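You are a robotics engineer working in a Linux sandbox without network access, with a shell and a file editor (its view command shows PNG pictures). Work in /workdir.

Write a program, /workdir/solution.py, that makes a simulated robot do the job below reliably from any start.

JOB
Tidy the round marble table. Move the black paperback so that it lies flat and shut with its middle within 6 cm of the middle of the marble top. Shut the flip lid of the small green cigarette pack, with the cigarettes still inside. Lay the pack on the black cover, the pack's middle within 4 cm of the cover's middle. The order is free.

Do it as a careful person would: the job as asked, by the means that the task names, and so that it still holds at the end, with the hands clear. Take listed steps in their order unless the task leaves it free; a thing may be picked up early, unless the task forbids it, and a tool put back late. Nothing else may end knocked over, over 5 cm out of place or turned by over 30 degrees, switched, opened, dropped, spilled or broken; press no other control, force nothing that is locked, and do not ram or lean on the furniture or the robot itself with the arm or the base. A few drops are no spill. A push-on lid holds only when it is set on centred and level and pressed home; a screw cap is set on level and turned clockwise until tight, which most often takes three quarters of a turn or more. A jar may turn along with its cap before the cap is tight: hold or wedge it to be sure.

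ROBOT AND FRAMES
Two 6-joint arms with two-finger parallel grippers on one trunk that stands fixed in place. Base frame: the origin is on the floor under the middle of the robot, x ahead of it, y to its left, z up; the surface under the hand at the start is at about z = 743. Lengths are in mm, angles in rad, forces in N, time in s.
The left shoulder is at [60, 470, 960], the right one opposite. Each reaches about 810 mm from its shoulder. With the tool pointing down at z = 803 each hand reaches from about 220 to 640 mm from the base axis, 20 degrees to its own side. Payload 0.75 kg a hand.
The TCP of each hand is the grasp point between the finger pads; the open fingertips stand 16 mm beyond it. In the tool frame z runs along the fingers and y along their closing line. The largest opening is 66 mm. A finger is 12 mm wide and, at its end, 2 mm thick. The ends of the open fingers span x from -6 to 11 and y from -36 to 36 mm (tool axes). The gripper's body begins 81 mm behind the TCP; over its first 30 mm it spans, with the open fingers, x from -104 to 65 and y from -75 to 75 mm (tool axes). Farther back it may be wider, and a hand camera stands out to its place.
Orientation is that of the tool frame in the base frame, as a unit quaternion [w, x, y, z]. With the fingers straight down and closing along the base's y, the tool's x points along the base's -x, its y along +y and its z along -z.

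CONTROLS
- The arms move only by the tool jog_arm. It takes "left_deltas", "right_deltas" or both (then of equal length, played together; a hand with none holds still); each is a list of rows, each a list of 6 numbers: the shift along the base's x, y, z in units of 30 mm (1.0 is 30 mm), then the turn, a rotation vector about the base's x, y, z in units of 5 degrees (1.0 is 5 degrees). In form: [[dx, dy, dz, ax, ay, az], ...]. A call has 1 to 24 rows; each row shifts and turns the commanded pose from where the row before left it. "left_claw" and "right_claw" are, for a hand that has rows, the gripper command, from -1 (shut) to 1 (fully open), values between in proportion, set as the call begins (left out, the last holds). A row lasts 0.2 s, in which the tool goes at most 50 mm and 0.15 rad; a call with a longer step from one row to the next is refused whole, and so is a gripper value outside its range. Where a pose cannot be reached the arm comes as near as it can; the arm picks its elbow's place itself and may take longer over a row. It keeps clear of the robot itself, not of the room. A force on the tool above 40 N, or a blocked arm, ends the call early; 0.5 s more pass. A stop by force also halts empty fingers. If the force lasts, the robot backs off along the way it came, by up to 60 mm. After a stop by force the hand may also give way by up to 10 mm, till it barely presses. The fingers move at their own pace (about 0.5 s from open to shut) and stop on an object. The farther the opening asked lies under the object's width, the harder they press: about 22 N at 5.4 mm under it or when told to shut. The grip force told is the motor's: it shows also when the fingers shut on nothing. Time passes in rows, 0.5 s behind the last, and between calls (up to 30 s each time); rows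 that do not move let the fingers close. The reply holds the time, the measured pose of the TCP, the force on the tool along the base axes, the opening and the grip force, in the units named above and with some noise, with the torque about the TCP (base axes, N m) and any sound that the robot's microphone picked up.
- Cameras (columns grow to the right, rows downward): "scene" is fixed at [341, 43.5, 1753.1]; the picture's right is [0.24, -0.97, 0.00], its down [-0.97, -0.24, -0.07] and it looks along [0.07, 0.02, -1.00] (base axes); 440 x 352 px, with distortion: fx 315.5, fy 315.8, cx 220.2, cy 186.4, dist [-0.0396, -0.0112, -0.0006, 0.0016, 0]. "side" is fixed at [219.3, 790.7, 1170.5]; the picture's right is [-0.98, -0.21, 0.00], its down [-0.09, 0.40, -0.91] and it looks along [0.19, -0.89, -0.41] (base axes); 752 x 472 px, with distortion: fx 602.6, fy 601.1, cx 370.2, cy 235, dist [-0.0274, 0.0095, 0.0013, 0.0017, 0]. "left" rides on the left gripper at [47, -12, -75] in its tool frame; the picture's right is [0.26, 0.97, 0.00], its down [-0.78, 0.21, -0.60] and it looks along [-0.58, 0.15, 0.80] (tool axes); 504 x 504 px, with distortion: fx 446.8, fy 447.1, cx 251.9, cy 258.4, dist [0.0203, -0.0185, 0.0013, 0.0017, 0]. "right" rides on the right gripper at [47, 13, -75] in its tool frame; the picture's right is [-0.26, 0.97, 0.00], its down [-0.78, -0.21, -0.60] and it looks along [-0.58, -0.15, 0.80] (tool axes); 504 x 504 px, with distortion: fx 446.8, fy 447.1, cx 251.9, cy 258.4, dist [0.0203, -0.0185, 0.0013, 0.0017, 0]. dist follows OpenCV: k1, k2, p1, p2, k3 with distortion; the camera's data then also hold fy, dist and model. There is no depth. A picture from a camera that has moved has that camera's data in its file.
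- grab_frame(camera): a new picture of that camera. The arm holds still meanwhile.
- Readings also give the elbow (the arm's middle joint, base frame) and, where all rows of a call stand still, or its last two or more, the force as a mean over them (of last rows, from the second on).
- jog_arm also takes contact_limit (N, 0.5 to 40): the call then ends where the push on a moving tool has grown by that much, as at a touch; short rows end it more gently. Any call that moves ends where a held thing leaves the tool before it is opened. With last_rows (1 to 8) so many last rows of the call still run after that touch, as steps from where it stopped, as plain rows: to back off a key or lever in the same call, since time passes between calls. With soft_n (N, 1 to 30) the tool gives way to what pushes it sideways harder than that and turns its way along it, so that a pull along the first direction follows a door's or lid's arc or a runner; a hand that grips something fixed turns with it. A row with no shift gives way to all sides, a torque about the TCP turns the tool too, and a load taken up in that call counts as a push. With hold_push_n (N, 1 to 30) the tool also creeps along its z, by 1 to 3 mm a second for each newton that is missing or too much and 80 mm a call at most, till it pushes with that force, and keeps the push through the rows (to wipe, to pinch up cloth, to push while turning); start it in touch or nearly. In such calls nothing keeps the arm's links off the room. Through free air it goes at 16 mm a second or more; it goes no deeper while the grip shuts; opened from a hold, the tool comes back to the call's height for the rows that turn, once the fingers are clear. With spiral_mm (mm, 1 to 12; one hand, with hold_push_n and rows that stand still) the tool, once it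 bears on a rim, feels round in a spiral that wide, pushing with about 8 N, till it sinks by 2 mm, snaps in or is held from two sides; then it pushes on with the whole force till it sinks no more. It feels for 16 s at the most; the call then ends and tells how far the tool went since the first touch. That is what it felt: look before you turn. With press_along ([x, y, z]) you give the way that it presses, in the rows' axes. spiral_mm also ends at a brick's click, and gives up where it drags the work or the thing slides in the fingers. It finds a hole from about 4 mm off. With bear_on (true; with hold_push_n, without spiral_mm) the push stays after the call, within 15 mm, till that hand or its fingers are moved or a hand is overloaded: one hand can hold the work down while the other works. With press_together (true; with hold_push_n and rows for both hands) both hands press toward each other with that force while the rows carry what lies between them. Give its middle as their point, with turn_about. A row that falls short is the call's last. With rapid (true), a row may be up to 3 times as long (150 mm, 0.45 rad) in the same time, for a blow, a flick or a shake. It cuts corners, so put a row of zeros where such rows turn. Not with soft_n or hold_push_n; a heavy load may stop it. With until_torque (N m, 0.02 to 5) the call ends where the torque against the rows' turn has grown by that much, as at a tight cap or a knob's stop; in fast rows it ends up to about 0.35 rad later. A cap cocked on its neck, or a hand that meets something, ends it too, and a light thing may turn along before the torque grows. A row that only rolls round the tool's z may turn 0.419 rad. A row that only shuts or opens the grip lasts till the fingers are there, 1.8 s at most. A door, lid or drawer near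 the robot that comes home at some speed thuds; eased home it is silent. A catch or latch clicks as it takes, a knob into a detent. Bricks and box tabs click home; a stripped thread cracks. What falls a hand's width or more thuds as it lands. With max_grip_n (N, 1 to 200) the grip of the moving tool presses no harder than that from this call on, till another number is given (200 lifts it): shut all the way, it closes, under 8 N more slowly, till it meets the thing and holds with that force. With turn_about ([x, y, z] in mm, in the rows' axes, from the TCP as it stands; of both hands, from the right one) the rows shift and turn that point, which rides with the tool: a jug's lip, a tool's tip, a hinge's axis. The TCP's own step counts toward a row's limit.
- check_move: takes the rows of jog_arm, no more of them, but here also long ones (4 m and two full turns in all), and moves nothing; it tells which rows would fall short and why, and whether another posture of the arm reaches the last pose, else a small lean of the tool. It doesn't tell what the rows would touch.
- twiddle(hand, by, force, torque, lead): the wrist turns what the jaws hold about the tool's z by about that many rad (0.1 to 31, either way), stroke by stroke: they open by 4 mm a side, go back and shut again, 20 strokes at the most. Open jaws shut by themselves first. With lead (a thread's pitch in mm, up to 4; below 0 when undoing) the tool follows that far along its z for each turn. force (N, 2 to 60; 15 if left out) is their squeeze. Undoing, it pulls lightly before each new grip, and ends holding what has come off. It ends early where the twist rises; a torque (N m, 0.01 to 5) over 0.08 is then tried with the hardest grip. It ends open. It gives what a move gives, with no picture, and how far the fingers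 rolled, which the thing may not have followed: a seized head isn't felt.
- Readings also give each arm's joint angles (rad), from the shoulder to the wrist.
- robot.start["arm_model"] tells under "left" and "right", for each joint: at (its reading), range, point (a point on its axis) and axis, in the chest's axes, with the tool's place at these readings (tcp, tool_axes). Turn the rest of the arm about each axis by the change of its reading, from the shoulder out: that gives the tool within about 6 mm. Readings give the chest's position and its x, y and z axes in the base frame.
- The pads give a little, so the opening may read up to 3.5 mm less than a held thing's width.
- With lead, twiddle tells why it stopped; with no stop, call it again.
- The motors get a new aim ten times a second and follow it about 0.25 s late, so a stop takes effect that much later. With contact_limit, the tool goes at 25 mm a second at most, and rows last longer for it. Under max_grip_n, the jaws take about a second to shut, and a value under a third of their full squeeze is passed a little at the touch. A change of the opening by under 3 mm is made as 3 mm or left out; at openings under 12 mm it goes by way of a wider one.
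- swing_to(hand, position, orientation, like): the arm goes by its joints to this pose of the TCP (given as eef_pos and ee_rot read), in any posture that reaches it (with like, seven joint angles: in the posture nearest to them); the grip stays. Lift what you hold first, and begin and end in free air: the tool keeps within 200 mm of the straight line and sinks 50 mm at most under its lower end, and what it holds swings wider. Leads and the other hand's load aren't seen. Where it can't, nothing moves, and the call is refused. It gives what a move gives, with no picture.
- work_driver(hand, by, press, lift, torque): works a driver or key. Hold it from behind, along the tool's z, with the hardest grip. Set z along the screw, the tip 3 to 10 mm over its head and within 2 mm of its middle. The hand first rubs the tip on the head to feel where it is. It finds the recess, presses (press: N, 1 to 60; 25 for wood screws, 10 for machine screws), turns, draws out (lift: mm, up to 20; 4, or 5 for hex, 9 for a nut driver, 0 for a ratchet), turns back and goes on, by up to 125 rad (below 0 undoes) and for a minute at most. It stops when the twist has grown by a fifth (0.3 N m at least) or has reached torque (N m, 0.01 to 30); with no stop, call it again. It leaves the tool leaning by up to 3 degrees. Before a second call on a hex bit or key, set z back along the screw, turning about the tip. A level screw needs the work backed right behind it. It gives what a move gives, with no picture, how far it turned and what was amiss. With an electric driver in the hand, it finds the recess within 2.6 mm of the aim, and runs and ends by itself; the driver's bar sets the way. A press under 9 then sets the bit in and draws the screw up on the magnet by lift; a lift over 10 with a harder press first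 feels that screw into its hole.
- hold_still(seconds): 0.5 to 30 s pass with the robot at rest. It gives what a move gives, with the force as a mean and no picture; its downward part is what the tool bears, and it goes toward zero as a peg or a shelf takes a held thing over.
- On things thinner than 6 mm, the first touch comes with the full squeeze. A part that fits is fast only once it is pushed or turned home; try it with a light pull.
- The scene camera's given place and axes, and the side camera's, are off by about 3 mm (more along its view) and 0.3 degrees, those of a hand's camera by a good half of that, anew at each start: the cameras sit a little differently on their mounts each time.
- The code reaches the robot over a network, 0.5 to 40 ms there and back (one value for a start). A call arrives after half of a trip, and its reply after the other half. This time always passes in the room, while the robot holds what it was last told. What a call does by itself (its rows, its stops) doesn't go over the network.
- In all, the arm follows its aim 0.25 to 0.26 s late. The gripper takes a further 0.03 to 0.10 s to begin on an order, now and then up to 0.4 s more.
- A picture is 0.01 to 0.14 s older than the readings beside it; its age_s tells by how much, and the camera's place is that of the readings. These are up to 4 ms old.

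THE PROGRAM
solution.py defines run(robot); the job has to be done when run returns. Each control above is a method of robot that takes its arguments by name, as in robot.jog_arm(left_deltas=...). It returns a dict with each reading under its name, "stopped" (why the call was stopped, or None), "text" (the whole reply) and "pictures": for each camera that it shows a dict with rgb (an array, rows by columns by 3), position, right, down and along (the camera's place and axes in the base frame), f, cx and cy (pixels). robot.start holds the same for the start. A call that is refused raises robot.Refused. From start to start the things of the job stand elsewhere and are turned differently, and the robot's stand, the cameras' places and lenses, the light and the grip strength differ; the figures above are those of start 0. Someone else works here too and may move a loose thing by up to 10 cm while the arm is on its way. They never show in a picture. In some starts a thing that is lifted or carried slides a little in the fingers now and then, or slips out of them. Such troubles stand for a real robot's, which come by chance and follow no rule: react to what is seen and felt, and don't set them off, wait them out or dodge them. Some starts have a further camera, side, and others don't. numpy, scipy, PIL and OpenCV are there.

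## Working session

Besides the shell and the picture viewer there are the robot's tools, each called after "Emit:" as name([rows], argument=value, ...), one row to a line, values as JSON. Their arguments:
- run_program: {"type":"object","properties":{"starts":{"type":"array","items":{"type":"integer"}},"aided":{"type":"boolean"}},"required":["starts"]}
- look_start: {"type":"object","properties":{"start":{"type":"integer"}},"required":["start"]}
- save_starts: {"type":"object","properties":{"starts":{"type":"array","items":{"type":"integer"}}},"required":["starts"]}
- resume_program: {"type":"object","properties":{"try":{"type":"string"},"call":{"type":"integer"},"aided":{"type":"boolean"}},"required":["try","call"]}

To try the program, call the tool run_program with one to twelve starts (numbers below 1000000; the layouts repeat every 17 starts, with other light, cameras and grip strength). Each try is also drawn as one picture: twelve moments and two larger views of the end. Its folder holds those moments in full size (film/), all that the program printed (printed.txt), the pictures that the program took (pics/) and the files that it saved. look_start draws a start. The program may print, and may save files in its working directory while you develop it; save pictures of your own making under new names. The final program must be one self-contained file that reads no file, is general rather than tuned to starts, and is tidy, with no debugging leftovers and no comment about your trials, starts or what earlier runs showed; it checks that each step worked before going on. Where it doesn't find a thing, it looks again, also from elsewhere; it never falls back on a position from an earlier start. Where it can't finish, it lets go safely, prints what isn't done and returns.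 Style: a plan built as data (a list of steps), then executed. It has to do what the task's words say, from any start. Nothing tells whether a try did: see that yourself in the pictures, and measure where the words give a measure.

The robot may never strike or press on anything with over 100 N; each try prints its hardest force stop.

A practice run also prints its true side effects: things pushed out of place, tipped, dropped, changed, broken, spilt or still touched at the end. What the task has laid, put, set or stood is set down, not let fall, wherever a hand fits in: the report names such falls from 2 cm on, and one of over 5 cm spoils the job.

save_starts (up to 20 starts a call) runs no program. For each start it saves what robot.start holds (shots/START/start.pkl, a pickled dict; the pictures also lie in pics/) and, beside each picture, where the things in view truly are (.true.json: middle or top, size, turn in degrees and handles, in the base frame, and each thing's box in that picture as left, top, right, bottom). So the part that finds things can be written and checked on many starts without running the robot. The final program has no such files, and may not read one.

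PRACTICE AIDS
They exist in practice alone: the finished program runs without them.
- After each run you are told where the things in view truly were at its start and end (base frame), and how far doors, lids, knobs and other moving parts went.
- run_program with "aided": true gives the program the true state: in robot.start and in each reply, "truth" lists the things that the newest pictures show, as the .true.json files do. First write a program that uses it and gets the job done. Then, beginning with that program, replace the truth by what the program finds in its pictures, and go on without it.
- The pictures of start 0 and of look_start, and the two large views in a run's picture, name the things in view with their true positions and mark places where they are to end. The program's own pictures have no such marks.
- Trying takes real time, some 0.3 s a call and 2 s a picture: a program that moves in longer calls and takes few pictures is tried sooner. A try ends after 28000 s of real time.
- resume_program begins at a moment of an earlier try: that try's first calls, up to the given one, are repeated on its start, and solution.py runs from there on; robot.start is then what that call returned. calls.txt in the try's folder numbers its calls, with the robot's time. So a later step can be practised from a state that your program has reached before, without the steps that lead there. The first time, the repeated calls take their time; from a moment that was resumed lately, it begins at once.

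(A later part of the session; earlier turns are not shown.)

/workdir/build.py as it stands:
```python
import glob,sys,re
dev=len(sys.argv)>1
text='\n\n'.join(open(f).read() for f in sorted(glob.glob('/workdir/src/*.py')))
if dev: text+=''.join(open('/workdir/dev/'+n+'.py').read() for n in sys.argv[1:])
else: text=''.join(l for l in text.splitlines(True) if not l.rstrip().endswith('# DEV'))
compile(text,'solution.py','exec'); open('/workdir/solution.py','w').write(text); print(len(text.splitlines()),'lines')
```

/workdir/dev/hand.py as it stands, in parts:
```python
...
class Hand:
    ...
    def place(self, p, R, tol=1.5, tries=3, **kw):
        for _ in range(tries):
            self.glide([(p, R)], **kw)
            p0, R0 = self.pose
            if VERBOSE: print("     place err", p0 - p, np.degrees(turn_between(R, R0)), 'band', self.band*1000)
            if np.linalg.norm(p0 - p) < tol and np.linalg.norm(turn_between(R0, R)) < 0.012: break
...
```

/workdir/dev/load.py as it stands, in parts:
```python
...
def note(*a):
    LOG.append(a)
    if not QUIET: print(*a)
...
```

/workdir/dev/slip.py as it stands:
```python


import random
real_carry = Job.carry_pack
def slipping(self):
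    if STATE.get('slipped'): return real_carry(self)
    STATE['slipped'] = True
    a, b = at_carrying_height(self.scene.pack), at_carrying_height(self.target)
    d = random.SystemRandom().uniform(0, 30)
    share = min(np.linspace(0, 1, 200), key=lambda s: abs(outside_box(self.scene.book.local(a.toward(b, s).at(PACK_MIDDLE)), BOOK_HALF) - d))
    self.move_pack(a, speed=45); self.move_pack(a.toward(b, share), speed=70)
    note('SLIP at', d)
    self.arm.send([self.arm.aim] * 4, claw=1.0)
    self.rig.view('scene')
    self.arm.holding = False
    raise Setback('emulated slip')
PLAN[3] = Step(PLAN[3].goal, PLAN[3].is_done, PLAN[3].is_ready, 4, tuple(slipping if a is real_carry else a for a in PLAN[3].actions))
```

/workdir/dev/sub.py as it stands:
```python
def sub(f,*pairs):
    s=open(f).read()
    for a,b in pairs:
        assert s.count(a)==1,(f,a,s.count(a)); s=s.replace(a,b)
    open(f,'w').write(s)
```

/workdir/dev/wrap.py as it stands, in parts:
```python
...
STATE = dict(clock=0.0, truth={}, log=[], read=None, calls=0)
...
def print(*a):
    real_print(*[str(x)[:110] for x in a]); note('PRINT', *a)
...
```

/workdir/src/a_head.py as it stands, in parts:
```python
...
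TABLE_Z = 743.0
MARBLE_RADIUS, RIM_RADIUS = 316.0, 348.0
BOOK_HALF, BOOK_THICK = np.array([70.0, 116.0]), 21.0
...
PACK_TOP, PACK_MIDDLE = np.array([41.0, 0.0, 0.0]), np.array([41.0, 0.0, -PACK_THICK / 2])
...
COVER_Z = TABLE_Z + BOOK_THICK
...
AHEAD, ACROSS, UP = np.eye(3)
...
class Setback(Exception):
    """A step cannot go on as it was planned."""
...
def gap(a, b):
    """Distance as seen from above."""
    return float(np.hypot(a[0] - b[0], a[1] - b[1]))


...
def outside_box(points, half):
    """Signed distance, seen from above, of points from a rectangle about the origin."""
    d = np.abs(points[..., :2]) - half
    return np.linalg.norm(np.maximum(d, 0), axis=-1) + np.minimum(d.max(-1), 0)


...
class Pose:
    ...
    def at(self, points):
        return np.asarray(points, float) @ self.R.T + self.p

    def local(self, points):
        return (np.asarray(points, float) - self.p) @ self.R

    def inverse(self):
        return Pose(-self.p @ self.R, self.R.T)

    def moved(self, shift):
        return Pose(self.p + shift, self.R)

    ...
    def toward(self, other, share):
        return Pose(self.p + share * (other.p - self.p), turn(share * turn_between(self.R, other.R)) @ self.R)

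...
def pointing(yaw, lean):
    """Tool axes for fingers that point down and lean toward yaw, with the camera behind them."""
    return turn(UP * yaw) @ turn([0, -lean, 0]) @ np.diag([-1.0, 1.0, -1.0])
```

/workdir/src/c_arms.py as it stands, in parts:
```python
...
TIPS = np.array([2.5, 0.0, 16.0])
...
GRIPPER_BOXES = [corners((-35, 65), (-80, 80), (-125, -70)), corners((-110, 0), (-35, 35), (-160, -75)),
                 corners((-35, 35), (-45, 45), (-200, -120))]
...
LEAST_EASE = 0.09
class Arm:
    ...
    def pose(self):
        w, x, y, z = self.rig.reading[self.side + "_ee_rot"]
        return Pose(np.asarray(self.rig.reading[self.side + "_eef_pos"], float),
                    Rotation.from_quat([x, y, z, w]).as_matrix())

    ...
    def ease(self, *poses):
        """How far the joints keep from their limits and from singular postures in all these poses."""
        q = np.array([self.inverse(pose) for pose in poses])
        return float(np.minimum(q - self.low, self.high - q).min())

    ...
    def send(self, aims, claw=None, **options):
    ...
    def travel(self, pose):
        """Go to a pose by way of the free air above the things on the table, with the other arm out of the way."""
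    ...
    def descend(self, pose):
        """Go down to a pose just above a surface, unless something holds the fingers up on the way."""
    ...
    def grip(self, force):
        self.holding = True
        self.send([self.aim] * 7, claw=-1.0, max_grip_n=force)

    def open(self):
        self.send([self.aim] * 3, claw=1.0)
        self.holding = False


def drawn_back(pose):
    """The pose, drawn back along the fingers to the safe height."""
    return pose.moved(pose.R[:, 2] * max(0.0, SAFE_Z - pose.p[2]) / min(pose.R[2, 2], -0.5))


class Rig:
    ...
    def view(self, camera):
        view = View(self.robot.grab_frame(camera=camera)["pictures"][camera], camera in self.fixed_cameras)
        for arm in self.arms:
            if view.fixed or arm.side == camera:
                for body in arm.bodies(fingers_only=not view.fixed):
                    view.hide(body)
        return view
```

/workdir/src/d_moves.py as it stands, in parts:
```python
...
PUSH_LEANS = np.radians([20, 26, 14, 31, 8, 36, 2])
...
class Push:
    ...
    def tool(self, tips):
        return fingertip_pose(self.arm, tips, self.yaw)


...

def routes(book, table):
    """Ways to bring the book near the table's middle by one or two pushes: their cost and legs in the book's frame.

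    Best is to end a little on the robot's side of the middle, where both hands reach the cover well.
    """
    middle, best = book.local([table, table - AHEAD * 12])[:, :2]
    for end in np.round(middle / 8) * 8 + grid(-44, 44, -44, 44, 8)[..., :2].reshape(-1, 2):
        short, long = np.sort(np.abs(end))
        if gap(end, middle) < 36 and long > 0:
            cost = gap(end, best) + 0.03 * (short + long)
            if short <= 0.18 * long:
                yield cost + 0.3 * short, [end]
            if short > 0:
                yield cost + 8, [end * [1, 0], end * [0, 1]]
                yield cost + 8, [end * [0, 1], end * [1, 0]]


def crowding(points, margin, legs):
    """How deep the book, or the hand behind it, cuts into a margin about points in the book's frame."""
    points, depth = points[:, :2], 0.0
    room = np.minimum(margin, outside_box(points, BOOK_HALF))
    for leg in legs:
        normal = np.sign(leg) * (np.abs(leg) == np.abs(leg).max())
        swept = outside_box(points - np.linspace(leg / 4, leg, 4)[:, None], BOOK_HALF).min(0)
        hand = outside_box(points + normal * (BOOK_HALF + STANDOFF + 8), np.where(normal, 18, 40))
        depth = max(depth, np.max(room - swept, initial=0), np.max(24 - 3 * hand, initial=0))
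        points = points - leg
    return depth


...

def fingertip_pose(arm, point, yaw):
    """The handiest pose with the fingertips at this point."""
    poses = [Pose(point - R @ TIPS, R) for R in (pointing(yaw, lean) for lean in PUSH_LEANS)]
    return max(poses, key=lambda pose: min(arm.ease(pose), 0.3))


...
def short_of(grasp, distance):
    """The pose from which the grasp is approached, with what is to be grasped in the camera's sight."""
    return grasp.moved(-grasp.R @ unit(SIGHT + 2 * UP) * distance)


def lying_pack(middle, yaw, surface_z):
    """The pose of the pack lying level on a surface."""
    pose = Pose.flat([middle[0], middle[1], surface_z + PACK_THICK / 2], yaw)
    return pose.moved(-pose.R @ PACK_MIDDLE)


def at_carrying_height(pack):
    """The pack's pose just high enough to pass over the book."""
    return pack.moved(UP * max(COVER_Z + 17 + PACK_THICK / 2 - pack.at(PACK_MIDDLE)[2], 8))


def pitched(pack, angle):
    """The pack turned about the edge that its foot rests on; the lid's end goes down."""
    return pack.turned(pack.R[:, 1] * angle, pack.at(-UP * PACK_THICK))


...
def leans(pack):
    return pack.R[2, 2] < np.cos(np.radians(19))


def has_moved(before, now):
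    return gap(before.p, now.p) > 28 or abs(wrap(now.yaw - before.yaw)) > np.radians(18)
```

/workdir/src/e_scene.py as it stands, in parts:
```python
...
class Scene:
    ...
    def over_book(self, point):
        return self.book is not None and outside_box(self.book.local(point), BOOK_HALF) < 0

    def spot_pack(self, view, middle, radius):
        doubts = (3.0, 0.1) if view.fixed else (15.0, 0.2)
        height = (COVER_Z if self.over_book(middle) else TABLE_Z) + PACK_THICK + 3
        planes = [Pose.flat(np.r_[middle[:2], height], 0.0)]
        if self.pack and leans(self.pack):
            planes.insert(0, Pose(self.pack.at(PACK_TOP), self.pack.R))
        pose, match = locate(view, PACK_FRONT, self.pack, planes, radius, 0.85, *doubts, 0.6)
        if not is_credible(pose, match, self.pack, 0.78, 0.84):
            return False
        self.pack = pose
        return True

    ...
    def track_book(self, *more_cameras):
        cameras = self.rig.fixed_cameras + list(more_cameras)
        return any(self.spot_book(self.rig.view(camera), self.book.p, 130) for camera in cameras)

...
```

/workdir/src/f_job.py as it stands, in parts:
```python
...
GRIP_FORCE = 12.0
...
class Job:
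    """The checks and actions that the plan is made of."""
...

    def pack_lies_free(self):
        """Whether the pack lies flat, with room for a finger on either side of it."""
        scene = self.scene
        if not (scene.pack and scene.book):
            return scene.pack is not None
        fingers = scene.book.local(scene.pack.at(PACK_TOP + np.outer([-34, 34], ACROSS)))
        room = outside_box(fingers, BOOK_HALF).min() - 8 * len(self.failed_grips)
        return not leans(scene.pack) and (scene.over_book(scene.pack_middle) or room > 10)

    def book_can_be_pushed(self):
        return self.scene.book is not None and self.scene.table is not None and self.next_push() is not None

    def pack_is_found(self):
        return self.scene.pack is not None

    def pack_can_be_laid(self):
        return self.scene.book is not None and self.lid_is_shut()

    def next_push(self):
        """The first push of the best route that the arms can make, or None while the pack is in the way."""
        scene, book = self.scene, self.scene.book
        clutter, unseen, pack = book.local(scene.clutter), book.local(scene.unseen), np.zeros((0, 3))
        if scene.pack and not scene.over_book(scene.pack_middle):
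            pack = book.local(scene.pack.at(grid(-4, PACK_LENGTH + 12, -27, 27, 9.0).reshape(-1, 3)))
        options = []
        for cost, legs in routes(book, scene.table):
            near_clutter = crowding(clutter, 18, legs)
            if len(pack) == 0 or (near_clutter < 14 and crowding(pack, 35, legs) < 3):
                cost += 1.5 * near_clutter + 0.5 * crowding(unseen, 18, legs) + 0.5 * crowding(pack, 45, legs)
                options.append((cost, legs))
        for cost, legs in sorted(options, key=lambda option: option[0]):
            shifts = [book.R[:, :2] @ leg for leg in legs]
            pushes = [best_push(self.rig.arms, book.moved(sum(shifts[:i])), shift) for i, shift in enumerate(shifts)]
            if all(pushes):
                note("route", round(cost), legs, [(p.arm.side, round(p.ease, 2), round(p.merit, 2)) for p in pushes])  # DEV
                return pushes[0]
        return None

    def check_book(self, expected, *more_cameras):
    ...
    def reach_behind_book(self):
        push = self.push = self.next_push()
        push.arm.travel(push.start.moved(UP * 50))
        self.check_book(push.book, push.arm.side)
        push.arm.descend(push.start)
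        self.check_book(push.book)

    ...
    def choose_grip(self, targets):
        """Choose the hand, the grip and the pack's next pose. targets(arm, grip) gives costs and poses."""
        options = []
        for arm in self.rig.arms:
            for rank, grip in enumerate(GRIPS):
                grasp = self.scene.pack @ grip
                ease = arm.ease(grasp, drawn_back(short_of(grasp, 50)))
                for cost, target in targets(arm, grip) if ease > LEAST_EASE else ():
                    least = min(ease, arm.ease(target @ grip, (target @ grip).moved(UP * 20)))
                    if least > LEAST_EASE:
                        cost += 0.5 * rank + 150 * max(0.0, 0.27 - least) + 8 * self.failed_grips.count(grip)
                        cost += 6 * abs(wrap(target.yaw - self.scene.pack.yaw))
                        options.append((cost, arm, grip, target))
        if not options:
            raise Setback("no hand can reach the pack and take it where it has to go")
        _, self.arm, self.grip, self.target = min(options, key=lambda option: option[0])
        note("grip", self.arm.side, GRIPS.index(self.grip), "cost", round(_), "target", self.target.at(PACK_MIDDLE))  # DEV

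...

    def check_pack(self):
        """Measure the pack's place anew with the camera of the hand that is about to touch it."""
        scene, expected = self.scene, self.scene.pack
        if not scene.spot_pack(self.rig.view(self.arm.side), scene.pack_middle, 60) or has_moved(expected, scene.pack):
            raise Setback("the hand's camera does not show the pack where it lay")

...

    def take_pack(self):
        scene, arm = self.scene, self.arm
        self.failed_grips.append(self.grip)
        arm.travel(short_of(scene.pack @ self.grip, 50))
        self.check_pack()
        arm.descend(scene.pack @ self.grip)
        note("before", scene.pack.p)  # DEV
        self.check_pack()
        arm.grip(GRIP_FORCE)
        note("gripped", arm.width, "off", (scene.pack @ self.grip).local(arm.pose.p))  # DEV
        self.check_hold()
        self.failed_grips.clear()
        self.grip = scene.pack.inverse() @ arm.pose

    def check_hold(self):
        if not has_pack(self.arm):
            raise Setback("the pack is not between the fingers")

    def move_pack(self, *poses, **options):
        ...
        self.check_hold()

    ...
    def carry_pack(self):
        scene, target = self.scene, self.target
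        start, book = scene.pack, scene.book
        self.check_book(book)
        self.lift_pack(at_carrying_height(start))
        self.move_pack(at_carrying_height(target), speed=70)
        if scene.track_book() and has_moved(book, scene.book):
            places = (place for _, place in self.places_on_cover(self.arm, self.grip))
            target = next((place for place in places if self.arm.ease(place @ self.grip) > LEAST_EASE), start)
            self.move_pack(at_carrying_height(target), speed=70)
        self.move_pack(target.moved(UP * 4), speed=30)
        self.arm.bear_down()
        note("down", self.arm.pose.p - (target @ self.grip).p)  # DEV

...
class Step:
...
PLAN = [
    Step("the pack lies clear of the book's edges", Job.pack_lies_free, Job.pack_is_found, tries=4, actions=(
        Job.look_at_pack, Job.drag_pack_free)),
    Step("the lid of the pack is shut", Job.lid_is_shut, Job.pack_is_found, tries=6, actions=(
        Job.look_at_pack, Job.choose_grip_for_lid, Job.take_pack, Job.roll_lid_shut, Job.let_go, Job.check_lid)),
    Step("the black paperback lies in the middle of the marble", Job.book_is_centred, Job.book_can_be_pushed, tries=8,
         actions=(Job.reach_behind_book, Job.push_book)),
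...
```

Emit:
run_program(starts=[26,3,5,24,13,9], aided=true)

```text
start 26: the program ran to its end; ended at 340 s after 169 calls; force stops 0; side effects: none; picture: runs/014_start26/film.png
truly, at the start (base frame, mm): black paperback book middle [451.0, 223.0, 748.0], turned -46.0 degrees; round marble top top [572.0, 13.0, 743.0], turned 45.0 degrees; cigarette pack lid middle [322.0, -11.0, 752.0], turned to 98.9 degrees (shut 0.0, open 150.0); cigarette pack middle [359.0, -48.0, 759.0], turned 45.0 degrees; cigarette middle [344.0, -57.0, 755.0], turned 45.0 degrees; cigarette middle [350.0, -51.0, 755.0], turned 45.0 degrees; cigarette middle [368.0, -33.0, 755.0], turned 45.0 degrees; cover of the black paperback book middle [451.0, 223.0, 763.0], turned to -0.0 degrees (shut 0.0, open 180.0); front half of the black paperback book middle [451.0, 223.0, 758.0], turned to -0.0 degrees (shut 0.0, open 180.0); cover of the white paperback book middle [729.0, 175.0, 754.0], turned to -0.0 degrees (shut 0.0, open 180.0); front half of the white paperback book middle [729.0, 175.0, 751.0], turned to -0.0 degrees (shut 0.0, open 180.0); white paperback book middle [729.0, 175.0, 746.0], turned 22.0 degrees
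truly, at the end (base frame, mm): black paperback book middle [555.0, 21.0, 748.0], turned -43.0 degrees; round marble top top [572.0, 13.0, 743.0], turned 45.0 degrees; cigarette pack lid middle [388.0, -21.0, 766.0], turned to 0.0 degrees (shut 0.0, open 150.0); cigarette pack middle [421.0, -47.0, 766.0], turned -29.0 degrees
truly, parts that move: cigarette pack lid turns from 0 (shut) to 150 (open) degrees: 98.9 at the start, -0 to 98.9 on the way, 0 at the end; cover of the black paperback book turns from 0 (shut) to 180 (open) degrees: -0 at the start, -0 to -0 on the way, -0 at the end; front half of the black paperback book turns from 0 (shut) to 180 (open) degrees: -0 at the start, -0 to -0 on the way, -0 at the end; cover of the white paperback book turns from 0 (shut) to 180 (open) degrees: -0 at the start, -0 to -0 on the way, -0 at the end; front half of the white paperback book turns from 0 (shut) to 180 (open) degrees: -0 at the start, -0 to -0 on the way, -0 at the end
Setback: the hand's camera does not show the pack where it lay
Setback: the hand's camera does not show the pack where it lay
Setback: the hand's camera does not show the pack where it lay
Setback: the hand's camera does not show the pack where it lay
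Setback: emulated slip
NOT done: the pack lies clear of the book's edges
NOT done: the lid of the pack is shut
Done: the black paperback lies in the middle of the marble
NOT done: the pack lies in the middle of the black cover

start 3: the program ran to its end; ended at 367 s after 215 calls; force stops 0; side effects: none; picture: runs/014_start3/film.png
truly, at the start (base frame, mm): black paperback book middle [451.0, 223.0, 748.0], turned -46.0 degrees; round marble top top [572.0, 13.0, 743.0], turned 45.0 degrees; cigarette pack lid middle [322.0, -11.0, 752.0], turned to 98.9 degrees (shut 0.0, open 150.0); cigarette pack middle [359.0, -48.0, 759.0], turned 45.0 degrees; cigarette middle [344.0, -57.0, 755.0], turned 45.0 degrees; cover of the black paperback book middle [451.0, 223.0, 763.0], turned to -0.0 degrees (shut 0.0, open 180.0); cigarette middle [368.0, -33.0, 755.0], turned 45.0 degrees; front half of the black paperback book middle [451.0, 223.0, 758.0], turned to -0.0 degrees (shut 0.0, open 180.0); cover of the white paperback book middle [729.0, 175.0, 754.0], turned to -0.0 degrees (shut 0.0, open 180.0); front half of the white paperback book middle [729.0, 175.0, 751.0], turned to -0.0 degrees (shut 0.0, open 180.0); white paperback book middle [729.0, 175.0, 746.0], turned 22.0 degrees
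truly, at the end (base frame, mm): black paperback book middle [548.0, 15.0, 748.0], turned -45.0 degrees; round marble top top [572.0, 13.0, 743.0], turned 45.0 degrees; cigarette pack lid middle [525.0, 32.0, 777.0], turned to -0.0 degrees (shut 0.0, open 150.0); cigarette pack middle [556.0, 4.0, 774.0], turned 48.0 degrees
truly, parts that move: cigarette pack lid turns from 0 (shut) to 150 (open) degrees: 98.9 at the start, -0 to 98.9 on the way, -0 at the end; cover of the black paperback book turns from 0 (shut) to 180 (open) degrees: -0 at the start, -0 to -0 on the way, -0 at the end; front half of the black paperback book turns from 0 (shut) to 180 (open) degrees: -0 at the start, -0 to -0 on the way, -0 at the end; cover of the white paperback book turns from 0 (shut) to 180 (open) degrees: -0 at the start, -0 to -0 on the way, -0 at the end; front half of the white paperback book turns from 0 (shut) to 180 (open) degrees: -0 at the start, -0 to -0 on the way, -0 at the end
Setback: the hand's camera does not show the pack where it lay
Setback: emulated slip
Done: the pack lies clear of the book's edges
Done: the lid of the pack is shut
Done: the black paperback lies in the middle of the marble
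Done: the pack lies in the middle of the black cover

start 5: the program ran to its end; ended at 253 s after 152 calls; force stops 0; side effects: none; picture: runs/014_start5/film.png
truly, at the start (base frame, mm): black paperback book middle [451.0, 223.0, 748.0], turned -46.0 degrees; round marble top top [572.0, 13.0, 743.0], turned 45.0 degrees; cigarette pack lid middle [322.0, -11.0, 752.0], turned to 98.9 degrees (shut 0.0, open 150.0); cigarette pack middle [359.0, -48.0, 759.0], turned 45.0 degrees; cigarette middle [344.0, -57.0, 755.0], turned 45.0 degrees; cigarette middle [350.0, -51.0, 755.0], turned 45.0 degrees; cigarette middle [356.0, -45.0, 755.0], turned 45.0 degrees; cigarette middle [362.0, -39.0, 755.0], turned 45.0 degrees; cigarette middle [368.0, -33.0, 755.0], turned 45.0 degrees; cover of the black paperback book middle [451.0, 223.0, 763.0], turned to -0.0 degrees (shut 0.0, open 180.0); front half of the black paperback book middle [451.0, 223.0, 758.0], turned to -0.0 degrees (shut 0.0, open 180.0)
truly, at the end (base frame, mm): black paperback book middle [556.0, 14.0, 748.0], turned -45.0 degrees; round marble top top [572.0, 13.0, 743.0], turned 45.0 degrees; cigarette pack lid middle [330.0, -52.0, 756.0], turned to -0.0 degrees (shut 0.0, open 150.0); cigarette pack middle [361.0, -79.0, 753.0], turned 49.0 degrees; cigarette middle [369.0, -63.0, 748.0], turned 49.0 degrees
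truly, parts that move: cigarette pack lid turns from 0 (shut) to 150 (open) degrees: 98.9 at the start, -0 to 98.9 on the way, -0 at the end; cover of the black paperback book turns from 0 (shut) to 180 (open) degrees: -0 at the start, -0 to -0 on the way, -0 at the end; front half of the black paperback book turns from 0 (shut) to 180 (open) degrees: -0 at the start, -0 to -0 on the way, -0 at the end; cover of the white paperback book turns from 0 (shut) to 180 (open) degrees: -0 at the start, -0 to -0 on the way, -0 at the end; front half of the white paperback book turns from 0 (shut) to 180 (open) degrees: -0 at the start, -0 to -0 on the way, -0 at the end
Setback: the hand's camera does not show the pack where it lay
Setback: the hand's camera does not show the pack where it lay
Setback: the hand's camera does not show the pack where it lay
Setback: the hand's camera does not show the pack where it lay
Done: the pack lies clear of the book's edges
Done: the lid of the pack is shut
Done: the black paperback lies in the middle of the marble
NOT done: the pack lies in the middle of the black cover

start 24: the program ran to its end; ended at 387 s after 238 calls; force stops 0; side effects: none; picture: runs/014_start24/film.png
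truly, at the start (base frame, mm): black paperback book middle [416.0, 258.0, 748.0], turned -46.0 degrees; round marble top top [537.0, 49.0, 743.0], turned 45.0 degrees; cigarette pack lid middle [287.0, 24.0, 752.0], turned to 98.9 degrees (shut 0.0, open 150.0); cigarette pack middle [324.0, -13.0, 759.0], turned 45.0 degrees; cigarette middle [308.0, -21.0, 755.0], turned 45.0 degrees; cigarette middle [314.0, -15.0, 755.0], turned 45.0 degrees; cigarette middle [320.0, -9.0, 755.0], turned 45.0 degrees; cigarette middle [326.0, -3.0, 755.0], turned 45.0 degrees; cigarette middle [332.0, 3.0, 755.0], turned 45.0 degrees; cover of the black paperback book middle [416.0, 258.0, 763.0], turned to -0.0 degrees (shut 0.0, open 180.0); front half of the black paperback book middle [416.0, 258.0, 758.0], turned to -0.0 degrees (shut 0.0, open 180.0); cover of the white paperback book middle [694.0, 211.0, 754.0], turned to -0.0 degrees (shut 0.0, open 180.0); front half of the white paperback book middle [694.0, 211.0, 751.0], turned to -0.0 degrees (shut 0.0, open 180.0); white paperback book middle [694.0, 211.0, 746.0], turned 22.0 degrees
truly, at the end (base frame, mm): black paperback book middle [523.0, 41.0, 748.0], turned -45.0 degrees; round marble top top [537.0, 49.0, 743.0], turned 45.0 degrees; cigarette pack lid middle [498.0, 70.0, 777.0], turned to -0.0 degrees (shut 0.0, open 150.0); cigarette pack middle [529.0, 41.0, 774.0], turned 47.0 degrees
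truly, parts that move: cigarette pack lid turns from 0 (shut) to 150 (open) degrees: 98.9 at the start, -0 to 98.9 on the way, -0 at the end; cover of the black paperback book turns from 0 (shut) to 180 (open) degrees: -0 at the start, -0 to -0 on the way, -0 at the end; front half of the black paperback book turns from 0 (shut) to 180 (open) degrees: -0 at the start, -0 to -0 on the way, -0 at the end; cover of the white paperback book turns from 0 (shut) to 180 (open) degrees: -0 at the start, -0 to -0 on the way, -0 at the end; front half of the white paperback book turns from 0 (shut) to 180 (open) degrees: -0 at the start, -0 to -0 on the way, -0 at the end
Setback: emulated slip
Done: the pack lies clear of the book's edges
Done: the lid of the pack is shut
Done: the black paperback lies in the middle of the marble
Done: the pack lies in the middle of the black cover

start 13: the program ran to its end; ended at 385 s after 195 calls; force stops 0; side effects: cigarette pack was let fall 3 cm into its place; picture: runs/014_start13/film.png
truly, at the start (base frame, mm): black paperback book middle [451.0, 223.0, 748.0], turned -46.0 degrees; round marble top top [572.0, 13.0, 743.0], turned 45.0 degrees; cigarette pack lid middle [322.0, -11.0, 752.0], turned to 98.9 degrees (shut 0.0, open 150.0); cigarette pack middle [359.0, -48.0, 759.0], turned 45.0 degrees; cover of the black paperback book middle [451.0, 223.0, 763.0], turned to -0.0 degrees (shut 0.0, open 180.0); front half of the black paperback book middle [451.0, 223.0, 758.0], turned to -0.0 degrees (shut 0.0, open 180.0); cigarette middle [344.0, -57.0, 755.0], turned 45.0 degrees; cigarette middle [350.0, -51.0, 755.0], turned 45.0 degrees; cigarette middle [356.0, -45.0, 755.0], turned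 45.0 degrees; cigarette middle [362.0, -39.0, 755.0], turned 45.0 degrees; cigarette middle [368.0, -33.0, 755.0], turned 45.0 degrees; cover of the white paperback book middle [729.0, 175.0, 754.0], turned to -0.0 degrees (shut 0.0, open 180.0); front half of the white paperback book middle [729.0, 175.0, 751.0], turned to -0.0 degrees (shut 0.0, open 180.0); white paperback book middle [729.0, 175.0, 746.0], turned 22.0 degrees
truly, at the end (base frame, mm): black paperback book middle [559.0, 24.0, 748.0], turned -39.0 degrees; round marble top top [572.0, 13.0, 743.0], turned 45.0 degrees; cigarette pack lid middle [389.0, -20.0, 766.0], turned to 0.0 degrees (shut 0.0, open 150.0); cigarette pack middle [421.0, -46.0, 766.0], turned -24.0 degrees
truly, parts that move: cigarette pack lid turns from 0 (shut) to 150 (open) degrees: 98.9 at the start, 0 to 98.9 on the way, 0 at the end; cover of the black paperback book turns from 0 (shut) to 180 (open) degrees: -0 at the start, -0 to -0 on the way, -0 at the end; front half of the black paperback book turns from 0 (shut) to 180 (open) degrees: -0 at the start, -0 to -0 on the way, -0 at the end; cover of the white paperback book turns from 0 (shut) to 180 (open) degrees: -0 at the start, -0 to -0 on the way, -0 at the end; front half of the white paperback book turns from 0 (shut) to 180 (open) degrees: -0 at the start, -0 to -0 on the way, -0 at the end
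Setback: the hand's camera does not show the pack where it lay
Setback: the hand's camera does not show the pack where it lay
Setback: the hand's camera does not show the pack where it lay
Setback: the hand's camera does not show the pack where it lay
Setback: the hand's camera does not show the pack where it lay
Setback: emulated slip
NOT done: the pack lies clear of the book's edges
NOT done: the lid of the pack is shut
Done: the black paperback lies in the middle of the marble
NOT done: the pack lies in the middle of the black cover

start 9: the program ran to its end; ended at 521 s after 294 calls; force stops 0; side effects: none; picture: runs/014_start9/film.png
truly, at the start (base frame, mm): black paperback book middle [451.0, 223.0, 748.0], turned -46.0 degrees; round marble top top [572.0, 13.0, 743.0], turned 45.0 degrees; cigarette pack lid middle [322.0, -11.0, 752.0], turned to 98.9 degrees (shut 0.0, open 150.0); cigarette pack middle [359.0, -48.0, 759.0], turned 45.0 degrees; cover of the black paperback book middle [451.0, 223.0, 763.0], turned to -0.0 degrees (shut 0.0, open 180.0); cigarette middle [368.0, -33.0, 755.0], turned 45.0 degrees; front half of the black paperback book middle [451.0, 223.0, 758.0], turned to -0.0 degrees (shut 0.0, open 180.0); cover of the white paperback book middle [729.0, 175.0, 754.0], turned to -0.0 degrees (shut 0.0, open 180.0); front half of the white paperback book middle [729.0, 175.0, 751.0], turned to -0.0 degrees (shut 0.0, open 180.0); white paperback book middle [729.0, 175.0, 746.0], turned 22.0 degrees
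truly, at the end (base frame, mm): black paperback book middle [557.0, 12.0, 748.0], turned -46.0 degrees; round marble top top [572.0, 13.0, 743.0], turned 45.0 degrees; cigarette pack lid middle [529.0, 37.0, 777.0], turned to -0.0 degrees (shut 0.0, open 150.0); cigarette pack middle [561.0, 11.0, 774.0], turned 51.0 degrees
truly, parts that move: cigarette pack lid turns from 0 (shut) to 150 (open) degrees: 98.9 at the start, -0 to 98.9 on the way, -0 at the end; cover of the black paperback book turns from 0 (shut) to 180 (open) degrees: -0 at the start, -0 to -0 on the way, -0 at the end; front half of the black paperback book turns from 0 (shut) to 180 (open) degrees: -0 at the start, -0 to -0 on the way, -0 at the end; cover of the white paperback book turns from 0 (shut) to 180 (open) degrees: -0 at the start, -0 to -0 on the way, -0 at the end; front half of the white paperback book turns from 0 (shut) to 180 (open) degrees: -0 at the start, -0 to -0 on the way, -0 at the end
Setback: the hand's camera does not show the pack where it lay
Setback: the hand's camera does not show the pack where it lay
Setback: the hand's camera does not show the pack where it lay
Setback: the hand's camera does not show the pack where it lay
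Setback: the book is not where it should be
Setback: the hand's camera does not show the pack where it lay
Setback: emulated slip
Done: the pack lies clear of the book's edges
Done: the lid of the pack is shut
Done: the black paperback lies in the middle of the marble
Done: the pack lies in the middle of the black cover
```

```bash
cd /workdir && for s in 26 3 5 24 13 9; do echo == $s; grep -A3 before runs/014_start$s/notes.txt | grep -E 'before|locate' | cut -c1-100 | paste - - | head -4;  grep -A3 SLIP runs/014_start$s/notes.txt | grep -E 'SLIP|TRUTH' | cut -c1-100; done; python3 - <<'EOF'
import re
for s in (3,24,9):
    print('=====',s)
    L=open(f'/workdir/runs/014_start{s}/notes.txt').read().split('SLIP')[1].splitlines()
    for l in L:
        if re.search('TRUTH|> |PRINT|descend',l): print(l[:75])
        if 'choose_grip' in l: break
EOF
```

```text
== 26
[  25 #15] before [379.6 -89.6 768. ]	[  25 #16] locate pack 0.73 [378.7, -89.2, 767.6], [130.9, -7.1, -2.2]
[  90 #45] before [379.8 -89.5 767.6]	[  90 #46] locate pack 0.65 [377. , -70.6, 770.3], [-141.8, 1.8, -12.5]
[ 149 #72] before [379.1 -69.6 766.5]	[ 149 #73] locate pack 0.82 [380.4, -71.7, 766.5], [132.4, -11.3, -0.1]
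[ 262 #138] before [ 387.9 -102. 769.5]	[ 262 #139] locate pack 0.93 [ 386.7, -101.2, 768.9], [131.6, 1.7, -2.6]
[ 269 #142] SLIP at 7.23
[ 270 #143] TRUTH pack [421.0, -47.0, 766.0] y-29.0 t90 lid 0.0 book [555.0, 21.0, 748.0] y-43.0 whi
== 3
[  29 #19] before [389.5 -67. 762.6]	[  29 #20] locate pack 0.66 [389.8, -65.9, 764.5], [137.3, -11.5, -1.7]
[  67 #37] before [387.9 -69.2 760.4]	[  67 #38] locate pack 0.86 [386.6, -71.8, 762.4], [133. , -7.9, -1.5]
[ 175 #100] before [406.2 -73.2 760.7]	[ 175 #101] locate pack 0.83 [406.3, -75.4, 761.7], [134.9, -1.1, -0.5]
[ 340 #197] before [425.9 -85.4 760.3]	[ 340 #198] locate pack 0.85 [426.9, -87.3, 761.1], [130. , -1.4, -0.1]
[ 184 #104] SLIP at 14.16
[ 186 #105] TRUTH pack [410.0, -48.0, 753.0] y39.0 t0 lid -0.0 book [548.0, 15.0, 748.0] y-45.0 whit
== 5
[  25 #14] before [390.3 -62.8 761.1]	[  25 #15] locate pack 0.78 [393.9, -69. , 761.1], [133. , -7.8, 0.2]
[ 120 #73] before [409.7 -76.9 759.3]	[ 120 #74] locate pack 0.62 [404.7, -57.4, 764.6], [-139. , 1.2, -1.7]
[ 148 #90] before [406.4 -76.7 758.9]	[ 148 #91] locate pack 0.71 [407.5, -80.4, 759.6], [134.8, -1.9, -1.6]
[ 178 #107] before [410.3 -77.1 758.6]	[ 178 #108] locate pack 0.64 [401.3, -52.2, 764.5], [-139.5, 1.3, 3.7]
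== 24
[  48 #22] before [352.5 -41.7 763.2]	[  48 #23] locate pack 0.86 [352.5, -40.9, 763.1], [135. , -8.4, 0.1]
[ 152 #89] before [361.1 -57.3 765.5]	[ 152 #90] locate pack 0.92 [360.1, -57.4, 765.2], [134.3, 0.7, -0.9]
[ 361 #221] before [395.6 -60.5 766.4]	[ 361 #222] locate pack 0.91 [395. , -60.9, 765.7], [141.2, 1.1, -0.9]
[ 159 #93] SLIP at 24.91
[ 161 #94] TRUTH pack [377.0, -12.0, 763.0] y44.0 t27 lid 0.0 book [523.0, 41.0, 748.0] y-45.0 white
== 13
[  32 #18] before [388.2 -83.9 762.6]	[  32 #19] locate pack 0.67 [386.5, -84.7, 761.2], [131.9, -7.7, -2.4]
[  97 #49] before [388.1 -84.5 759.7]	[  97 #50] locate pack 0.55 [356.7, -48.5, 770.2], [-55.2, 0.4, 1.4]
[ 158 #77] before [380.7 -91.6 758.4]	[ 158 #78] locate pack 0.87 [385.2, -91.4, 760.6], [130.5, -11.3, 3.5]
[ 275 #143] before [ 391. -101. 759.8]	[ 275 #144] locate pack 0.78 [ 389. , -101.2, 762.6], [132.1, 0.7, -2.5]
[ 311 #166] SLIP at 2.16
[ 312 #167] TRUTH pack [422.0, -45.0, 767.0] y48.0 t87 lid 0.0 book [559.0, 24.0, 748.0] y-39.0 whit
== 9
[  24 #14] before [382.6 -90.4 767.6]	[  24 #15] locate pack 0.73 [382. , -91.6, 766.8], [129.3, -4.2, -1.2]
[  90 #47] before [382.1 -91.3 767. ]	[  90 #48] locate pack 0.75 [373.1, -67.6, 770. ], [-143.6, 0.6, -2.8]
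[ 148 #75] before [379. -73.3 762.5]	[ 148 #76] locate pack 0.79 [381.1, -75.9, 764.6], [131.9, -11.1, 0.2]
[ 236 #129] before [ 386. -108.3 767.7]	[ 236 #130] locate pack 0.6 [ 389.8, -120.1, 764.6], [122. , 5. , -0.1]
[ 271 #148] SLIP at 26.66
[ 273 #149] TRUTH pack [417.0, -52.0, 763.0] y44.0 t27 lid 0.0 book [556.0, 8.0, 748.0] y-45.0 white
===== 3
[ 186 #105] TRUTH pack [410.0, -48.0, 753.0] y39.0 t0 lid -0.0 book [548.0,
[ 186 #106] PRINT Setback: emulated slip
[ 192 #111] > look_at_pack
[ 201 #116] > drag_pack_free
[ 215 #122] descend [-0.2 1.2 1.2]
[ 216 #123] descend [-0. 0.2 1.3]
[ 220 #126] TRUTH pack [410.0, -49.0, 753.0] y39.0 t0 lid -0.0 book [548.0,
[ 221 #127] TRUTH pack [408.0, -53.0, 753.0] y39.0 t0 lid -0.0 book [548.0,
[ 225 #130] TRUTH pack [404.0, -57.0, 758.0] y39.0 t11 lid -0.0 book [548.0
[ 227 #131] TRUTH pack [406.0, -56.0, 753.0] y39.0 t0 lid 0.0 book [548.0, 
[ 235 #136] > look_at_pack
[ 244 #141] > drag_pack_free
[ 258 #147] descend [1.3 0.6 2.4]
[ 258 #148] descend [-1.5 3.5 -1.1]
[ 264 #153] TRUTH pack [406.0, -56.0, 753.0] y39.0 t0 lid -0.0 book [548.0,
[ 266 #155] TRUTH pack [403.0, -59.0, 753.0] y40.0 t0 lid -0.0 book [548.0,
[ 268 #156] TRUTH pack [403.0, -60.0, 753.0] y40.0 t0 lid -0.0 book [548.0,
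[ 270 #158] TRUTH pack [397.0, -66.0, 764.0] y40.0 t30 lid -0.0 book [548.0
[ 272 #159] TRUTH pack [402.0, -61.0, 753.0] y40.0 t0 lid -0.0 book [548.0,
[ 280 #164] > look_at_pack
[ 289 #167] > drag_pack_free
[ 303 #173] descend [-0.9 2.4 2.8]
[ 304 #174] descend [ 0.9 -1.3 2.4]
[ 310 #180] TRUTH pack [399.0, -65.0, 753.0] y41.0 t0 lid -0.0 book [548.0,
[ 313 #182] TRUTH pack [398.0, -66.0, 754.0] y40.0 t2 lid -0.0 book [548.0,
[ 315 #183] TRUTH pack [398.0, -66.0, 753.0] y40.0 t0 lid 0.0 book [548.0, 
[ 323 #189] > check_lid
[ 330 #191] > choose_grip_for_carrying
===== 24
[ 161 #94] TRUTH pack [377.0, -12.0, 763.0] y44.0 t27 lid 0.0 book [523.0, 
[ 161 #95] PRINT Setback: emulated slip
[ 180 #103] > look_at_pack
[ 185 #106] > drag_pack_free
[ 199 #113] descend [-0.5 0.3 4.4]
[ 200 #114] descend [-0.8 -0.8 2.3]
[ 203 #117] TRUTH pack [377.0, -12.0, 763.0] y44.0 t27 lid -0.0 book [523.0
[ 205 #118] TRUTH pack [377.0, -12.0, 763.0] y44.0 t27 lid 0.0 book [523.0,
[ 207 #120] TRUTH pack [377.0, -12.0, 763.0] y44.0 t27 lid -0.0 book [523.0
[ 208 #121] TRUTH pack [377.0, -12.0, 763.0] y44.0 t29 lid -0.0 book [523.0
[ 210 #122] TRUTH pack [377.0, -12.0, 763.0] y44.0 t27 lid 0.0 book [523.0,
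[ 220 #129] > look_at_pack
[ 224 #132] > drag_pack_free
[ 236 #137] descend [2. 1.2 2.9]
[ 237 #138] descend [ 1.2 -1.2 3. ]
[ 238 #139] TRUTH pack [377.0, -12.0, 763.0] y44.0 t27 lid -0.0 book [523.0
[ 239 #140] TRUTH pack [377.0, -12.0, 763.0] y44.0 t27 lid 0.0 book [523.0,
[ 241 #142] TRUTH pack [377.0, -12.0, 763.0] y44.0 t27 lid -0.0 book [523.0
[ 242 #143] TRUTH pack [378.0, -12.0, 763.0] y44.0 t27 lid -0.0 book [523.0
[ 244 #144] TRUTH pack [378.0, -12.0, 763.0] y44.0 t27 lid 0.0 book [523.0,
[ 246 #146] TRUTH pack [378.0, -12.0, 763.0] y44.0 t27 lid -0.0 book [523.0
[ 249 #148] TRUTH pack [377.0, -13.0, 763.0] y44.0 t27 lid 0.0 book [523.0,
[ 259 #155] > look_at_pack
[ 263 #158] > drag_pack_free
[ 276 #164] descend [-1.4 1.2 0.8]
[ 277 #165] descend [ 1.9 -4. 6. ]
[ 278 #166] TRUTH pack [377.0, -13.0, 763.0] y44.0 t27 lid -0.0 book [523.0
[ 279 #167] TRUTH pack [378.0, -11.0, 753.0] y45.0 t0 lid 0.0 book [523.0, 
[ 284 #172] TRUTH pack [379.0, -12.0, 753.0] y45.0 t0 lid -0.0 book [523.0,
[ 287 #174] TRUTH pack [374.0, -20.0, 753.0] y48.0 t0 lid -0.0 book [523.0,
[ 291 #177] TRUTH pack [368.0, -29.0, 760.0] y51.0 t17 lid -0.0 book [523.0
[ 293 #178] TRUTH pack [370.0, -25.0, 753.0] y51.0 t0 lid -0.0 book [523.0,
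[ 301 #184] > look_at_pack
[ 310 #187] > drag_pack_free
[ 323 #193] descend [ 2.6 -0.2 4.5]
[ 324 #194] descend [ 1.5 -1.1 3. ]
[ 330 #199] TRUTH pack [370.0, -26.0, 753.0] y51.0 t0 lid -0.0 book [523.0,
[ 331 #200] TRUTH pack [367.0, -30.0, 753.0] y51.0 t0 lid -0.0 book [523.0,
[ 332 #201] TRUTH pack [367.0, -31.0, 753.0] y51.0 t0 lid -0.0 book [523.0,
[ 335 #203] TRUTH pack [363.0, -37.0, 763.0] y51.0 t27 lid -0.0 book [523.0
[ 337 #204] TRUTH pack [366.0, -31.0, 753.0] y52.0 t0 lid -0.0 book [523.0,
[ 344 #209] > check_lid
[ 349 #212] > choose_grip_for_carrying
===== 9
[ 273 #149] TRUTH pack [417.0, -52.0, 763.0] y44.0 t27 lid 0.0 book [556.0,
[ 273 #150] PRINT Setback: emulated slip
[ 294 #160] > look_at_pack
[ 299 #163] > drag_pack_free
[ 313 #169] descend [-0.5 0.6 1.7]
[ 314 #170] descend [-0.5 -0.5 3.4]
[ 315 #171] TRUTH pack [417.0, -52.0, 763.0] y44.0 t27 lid -0.0 book [556.0
[ 316 #172] TRUTH pack [418.0, -52.0, 763.0] y45.0 t28 lid -0.0 book [556.0
[ 317 #173] TRUTH pack [418.0, -52.0, 763.0] y45.0 t28 lid 0.0 book [556.0,
[ 319 #175] TRUTH pack [418.0, -52.0, 763.0] y45.0 t28 lid -0.0 book [556.0
[ 320 #176] TRUTH pack [418.0, -52.0, 763.0] y45.0 t28 lid 0.0 book [556.0,
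[ 324 #179] TRUTH pack [418.0, -52.0, 763.0] y45.0 t28 lid -0.0 book [556.0
[ 325 #180] TRUTH pack [417.0, -54.0, 765.0] y45.0 t35 lid -0.0 book [556.0
[ 327 #181] TRUTH pack [419.0, -52.0, 763.0] y45.0 t28 lid -0.0 book [556.0
[ 337 #188] > look_at_pack
[ 344 #191] > drag_pack_free
[ 358 #197] descend [0.1 1.4 1.1]
[ 359 #198] descend [0.1 0.5 1.6]
[ 365 #202] TRUTH pack [419.0, -53.0, 763.0] y45.0 t28 lid 0.0 book [556.0,
[ 367 #204] TRUTH pack [419.0, -53.0, 764.0] y45.0 t32 lid -0.0 book [556.0
[ 368 #205] TRUTH pack [419.0, -53.0, 764.0] y45.0 t30 lid -0.0 book [556.0
[ 370 #206] TRUTH pack [420.0, -52.0, 763.0] y45.0 t28 lid -0.0 book [556.0
[ 379 #212] > look_at_pack
[ 386 #214] > drag_pack_free
[ 400 #219] descend [-0.4 0.3 2.2]
[ 401 #220] descend [2.7 0.9 2. ]
[ 403 #222] TRUTH pack [421.0, -52.0, 764.0] y45.0 t29 lid 0.0 book [556.0,
[ 423 #237] > look_at_pack
[ 430 #239] > drag_pack_free
[ 445 #245] descend [-0.8 0.7 2. ]
[ 446 #246] descend [-1.1 0.7 0.3]
[ 447 #247] TRUTH pack [421.0, -52.0, 764.0] y45.0 t29 lid -0.0 book [556.0
[ 449 #249] TRUTH pack [421.0, -52.0, 763.0] y45.0 t29 lid -0.0 book [556.0
[ 451 #250] TRUTH pack [421.0, -52.0, 764.0] y45.0 t29 lid 0.0 book [556.0,
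[ 453 #252] TRUTH pack [421.0, -52.0, 764.0] y45.0 t29 lid -0.0 book [556.0
[ 456 #254] TRUTH pack [419.0, -52.0, 768.0] y45.0 t51 lid -0.0 book [556.0
[ 457 #255] TRUTH pack [424.0, -47.0, 765.0] y44.0 t37 lid -0.0 book [556.0
[ 458 #256] TRUTH pack [424.0, -47.0, 767.0] y44.0 t45 lid 0.0 book [556.0,
[ 459 #257] TRUTH pack [425.0, -45.0, 767.0] y44.0 t48 lid 0.0 book [556.0,
[ 460 #258] TRUTH pack [427.0, -43.0, 767.0] y44.0 t45 lid 0.0 book [556.0,
[ 472 #265] > check_lid
[ 478 #267] > choose_grip_for_carrying
```

```bash
cd /workdir && cat > /tmp/ed.py <<'EOF'
exec(open('dev/sub.py').read())
import re
s=open('src/f_job.py').read()
a=s.index('    def check_pack(self):'); b=s.index('    def check_hold(self):')
s=s[:a]+'''    def take_pack(self):
        scene, arm, planned = self.scene, self.arm, self.scene.pack
        self.failed_grips.append(self.grip)
        arm.travel(short_of(planned @ self.grip, 50))
        if not scene.spot_pack(self.rig.view(arm.side), scene.pack_middle, 60) or has_moved(planned, scene.pack):
            raise Setback("the hand's camera does not show the pack where it lay")
        arm.descend(scene.pack @ self.grip)
        arm.grip(GRIP_FORCE)
        note("gripped", arm.width, "off", (scene.pack @ self.grip).local(arm.pose.p))  # DEV
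        self.check_hold()
        self.failed_grips.clear()
        self.grip = scene.pack.inverse() @ arm.pose

'''+s[b:]
a=s.index('    def pack_lies_free(self):'); b=s.index('    def pack_is_found(self):')
s=s[:a]+'''    def pack_lies_free(self):
        """Whether a finger fits on either side of the pack. Each failed grip raises the demand."""
        scene = self.scene
        if not (scene.pack and scene.book) or leans(scene.pack) or scene.over_book(scene.pack_middle):
            return scene.pack is not None
        return finger_room(scene.pack, scene.book) > 8 + min(8 * len(self.failed_grips), 16)

    def book_can_make_room(self):
        scene = self.scene
        return self.pack_is_found() and self.plan_push(routes_away(scene.book, scene.pack))

    def book_can_be_centred(self):
        scene = self.scene
        return scene.book is not None and scene.table is not None and self.plan_push(routes_to(scene.book, scene.table))

'''+s[b:]
open('src/f_job.py','w').write(s)
sub('src/f_job.py',
('''    def next_push(self):
        """The first push of the best route that the arms can make, or None while the pack is in the way."""
''','''    def plan_push(self, routes):
        """Choose the first push of the best route that is free and within reach. Tell whether there is one."""
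'''),
("for cost, legs in routes(book, scene.table):","for cost, legs in routes:"),
('''                return pushes[0]
        return None
''','''                self.push = pushes[0]
                return True
        return False
'''),
("        push = self.push = self.next_push()\n","        push = self.push\n"),
("Job.book_can_be_pushed","Job.book_can_be_centred"),
('''    Step("the pack lies clear of the book's edges", Job.pack_lies_free, Job.pack_is_found, tries=4, actions=(
        Job.look_at_pack, Job.drag_pack_free)),
''','''    Step("there is room for the fingers beside the pack", Job.pack_lies_free, Job.book_can_make_room, tries=3,
         actions=(Job.reach_behind_book, Job.push_book)),
'''),
('''                ease = arm.ease(grasp, drawn_back(short_of(grasp, 50)))
''','''                ease = arm.ease(grasp, drawn_back(short_of(grasp, 50))) if clears_table(grasp) else 0.0
'''),
('''        self.move_pack(at_carrying_height(target), speed=70)
        if scene.track_book() and''','''        detour = [at_carrying_height(pose) for pose in way_onto(book, start, target)
                  if self.arm.ease(pose @ self.grip) > LEAST_EASE and scene.over_marble(pose.at(PACK_MIDDLE))]
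        self.move_pack(*detour, at_carrying_height(target), speed=70)
        if scene.track_book() and'''))
sub('src/e_scene.py',('''    def spot_pack(''','''    def over_marble(self, point):
        return self.table is not None and gap(point, self.table) < MARBLE_RADIUS - 20

    def spot_pack('''))
sub('src/d_moves.py',
("def routes(book, table):","def routes_to(book, table):"),
('''def crowding(''','''def routes_away(book, pack):
    """Single pushes after which the book leaves ample room beside the pack, in the form of routes_to."""
    for length in range(30, 160, 16):
        for leg in np.vstack([np.eye(2), -np.eye(2)]) * length:
            if finger_room(pack, book.moved(book.R[:, :2] @ leg)) > 28:
                yield length, [leg]


def finger_room(pack, book):
    """How far from the book the open fingers would come down beside the pack."""
    return outside_box(book.local(pack.at(PACK_TOP + np.outer([-34, 34], ACROSS))), BOOK_HALF).min()


def crowding('''),
('''def fingertip_pose(arm, point, yaw):
    """The handiest pose with the fingertips at this point."""
    poses = [Pose(point - R @ TIPS, R) for R in (pointing(yaw, lean) for lean in PUSH_LEANS)]
    return max(poses, key=lambda pose: min(arm.ease(pose), 0.3))
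''','''def clears_table(grasp):
    return grasp.at(np.vstack(GRIPPER_BOXES))[:, 2].min() > TABLE_Z + 12
'''),
('''        return fingertip_pose(self.arm, tips, self.yaw)
''','''        """The handiest pose with the fingertips at this place."""
        poses = [Pose(tips - R @ TIPS, R) for R in (pointing(self.yaw, lean) for lean in PUSH_LEANS)]
        return max(poses, key=lambda pose: min(self.arm.ease(pose), 0.3))
'''),
('''def pitched(''','''def way_onto(book, start, target):
    """Poses that lead the pack round the book, to cross its edge lengthwise: it can't topple onto its side there."""
    along = int(np.argmax(np.abs(target.R[:, 0] @ book.R)))
    across = 1 - along
    first, last = book.local([start.at(PACK_MIDDLE), target.at(PACK_MIDDLE)])
    lane = BOOK_HALF[across] - 40
    if abs(first[across]) < lane or outside_box(first, BOOK_HALF) < 0 or outside_box(last, BOOK_HALF) > 0:
        return []
    first[along] = np.copysign(max(abs(first[along]), BOOK_HALF[along] + 55), first[along])
    second = first.copy()
    second[across] = np.copysign(lane, first[across])
    return [lying_pack(book.at(point), target.yaw, COVER_Z) for point in (first, second)]


def pitched('''))
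open('dev/slip.py','w').write('''

import random
real_move = Job.move_pack
def slipping(self, *poses, **kw):
    if STATE.get('slipped') or kw.get('speed') != 70: return real_move(self, *poses, **kw)
    STATE['slipped'] = True
    a, b = ((self.scene.pack,) + poses)[-2:]
    d = random.SystemRandom().uniform(-3, 50)
    share = min(np.linspace(0, 1, 200), key=lambda s: abs(outside_box(self.scene.book.local(a.toward(b, s).at(PACK_MIDDLE)), BOOK_HALF) - d))
    real_move(self, *poses[:-1], a.toward(b, share), speed=70)
    note('SLIP at', d, len(poses))
    self.arm.send([self.arm.aim] * 4, claw=1.0)
    self.rig.view('scene')
    self.arm.holding = False
    raise Setback('emulated slip')
Job.move_pack = slipping
''')
EOF
python3 /tmp/ed.py && python3 build.py wrap slip
```

```text
1212 lines
```

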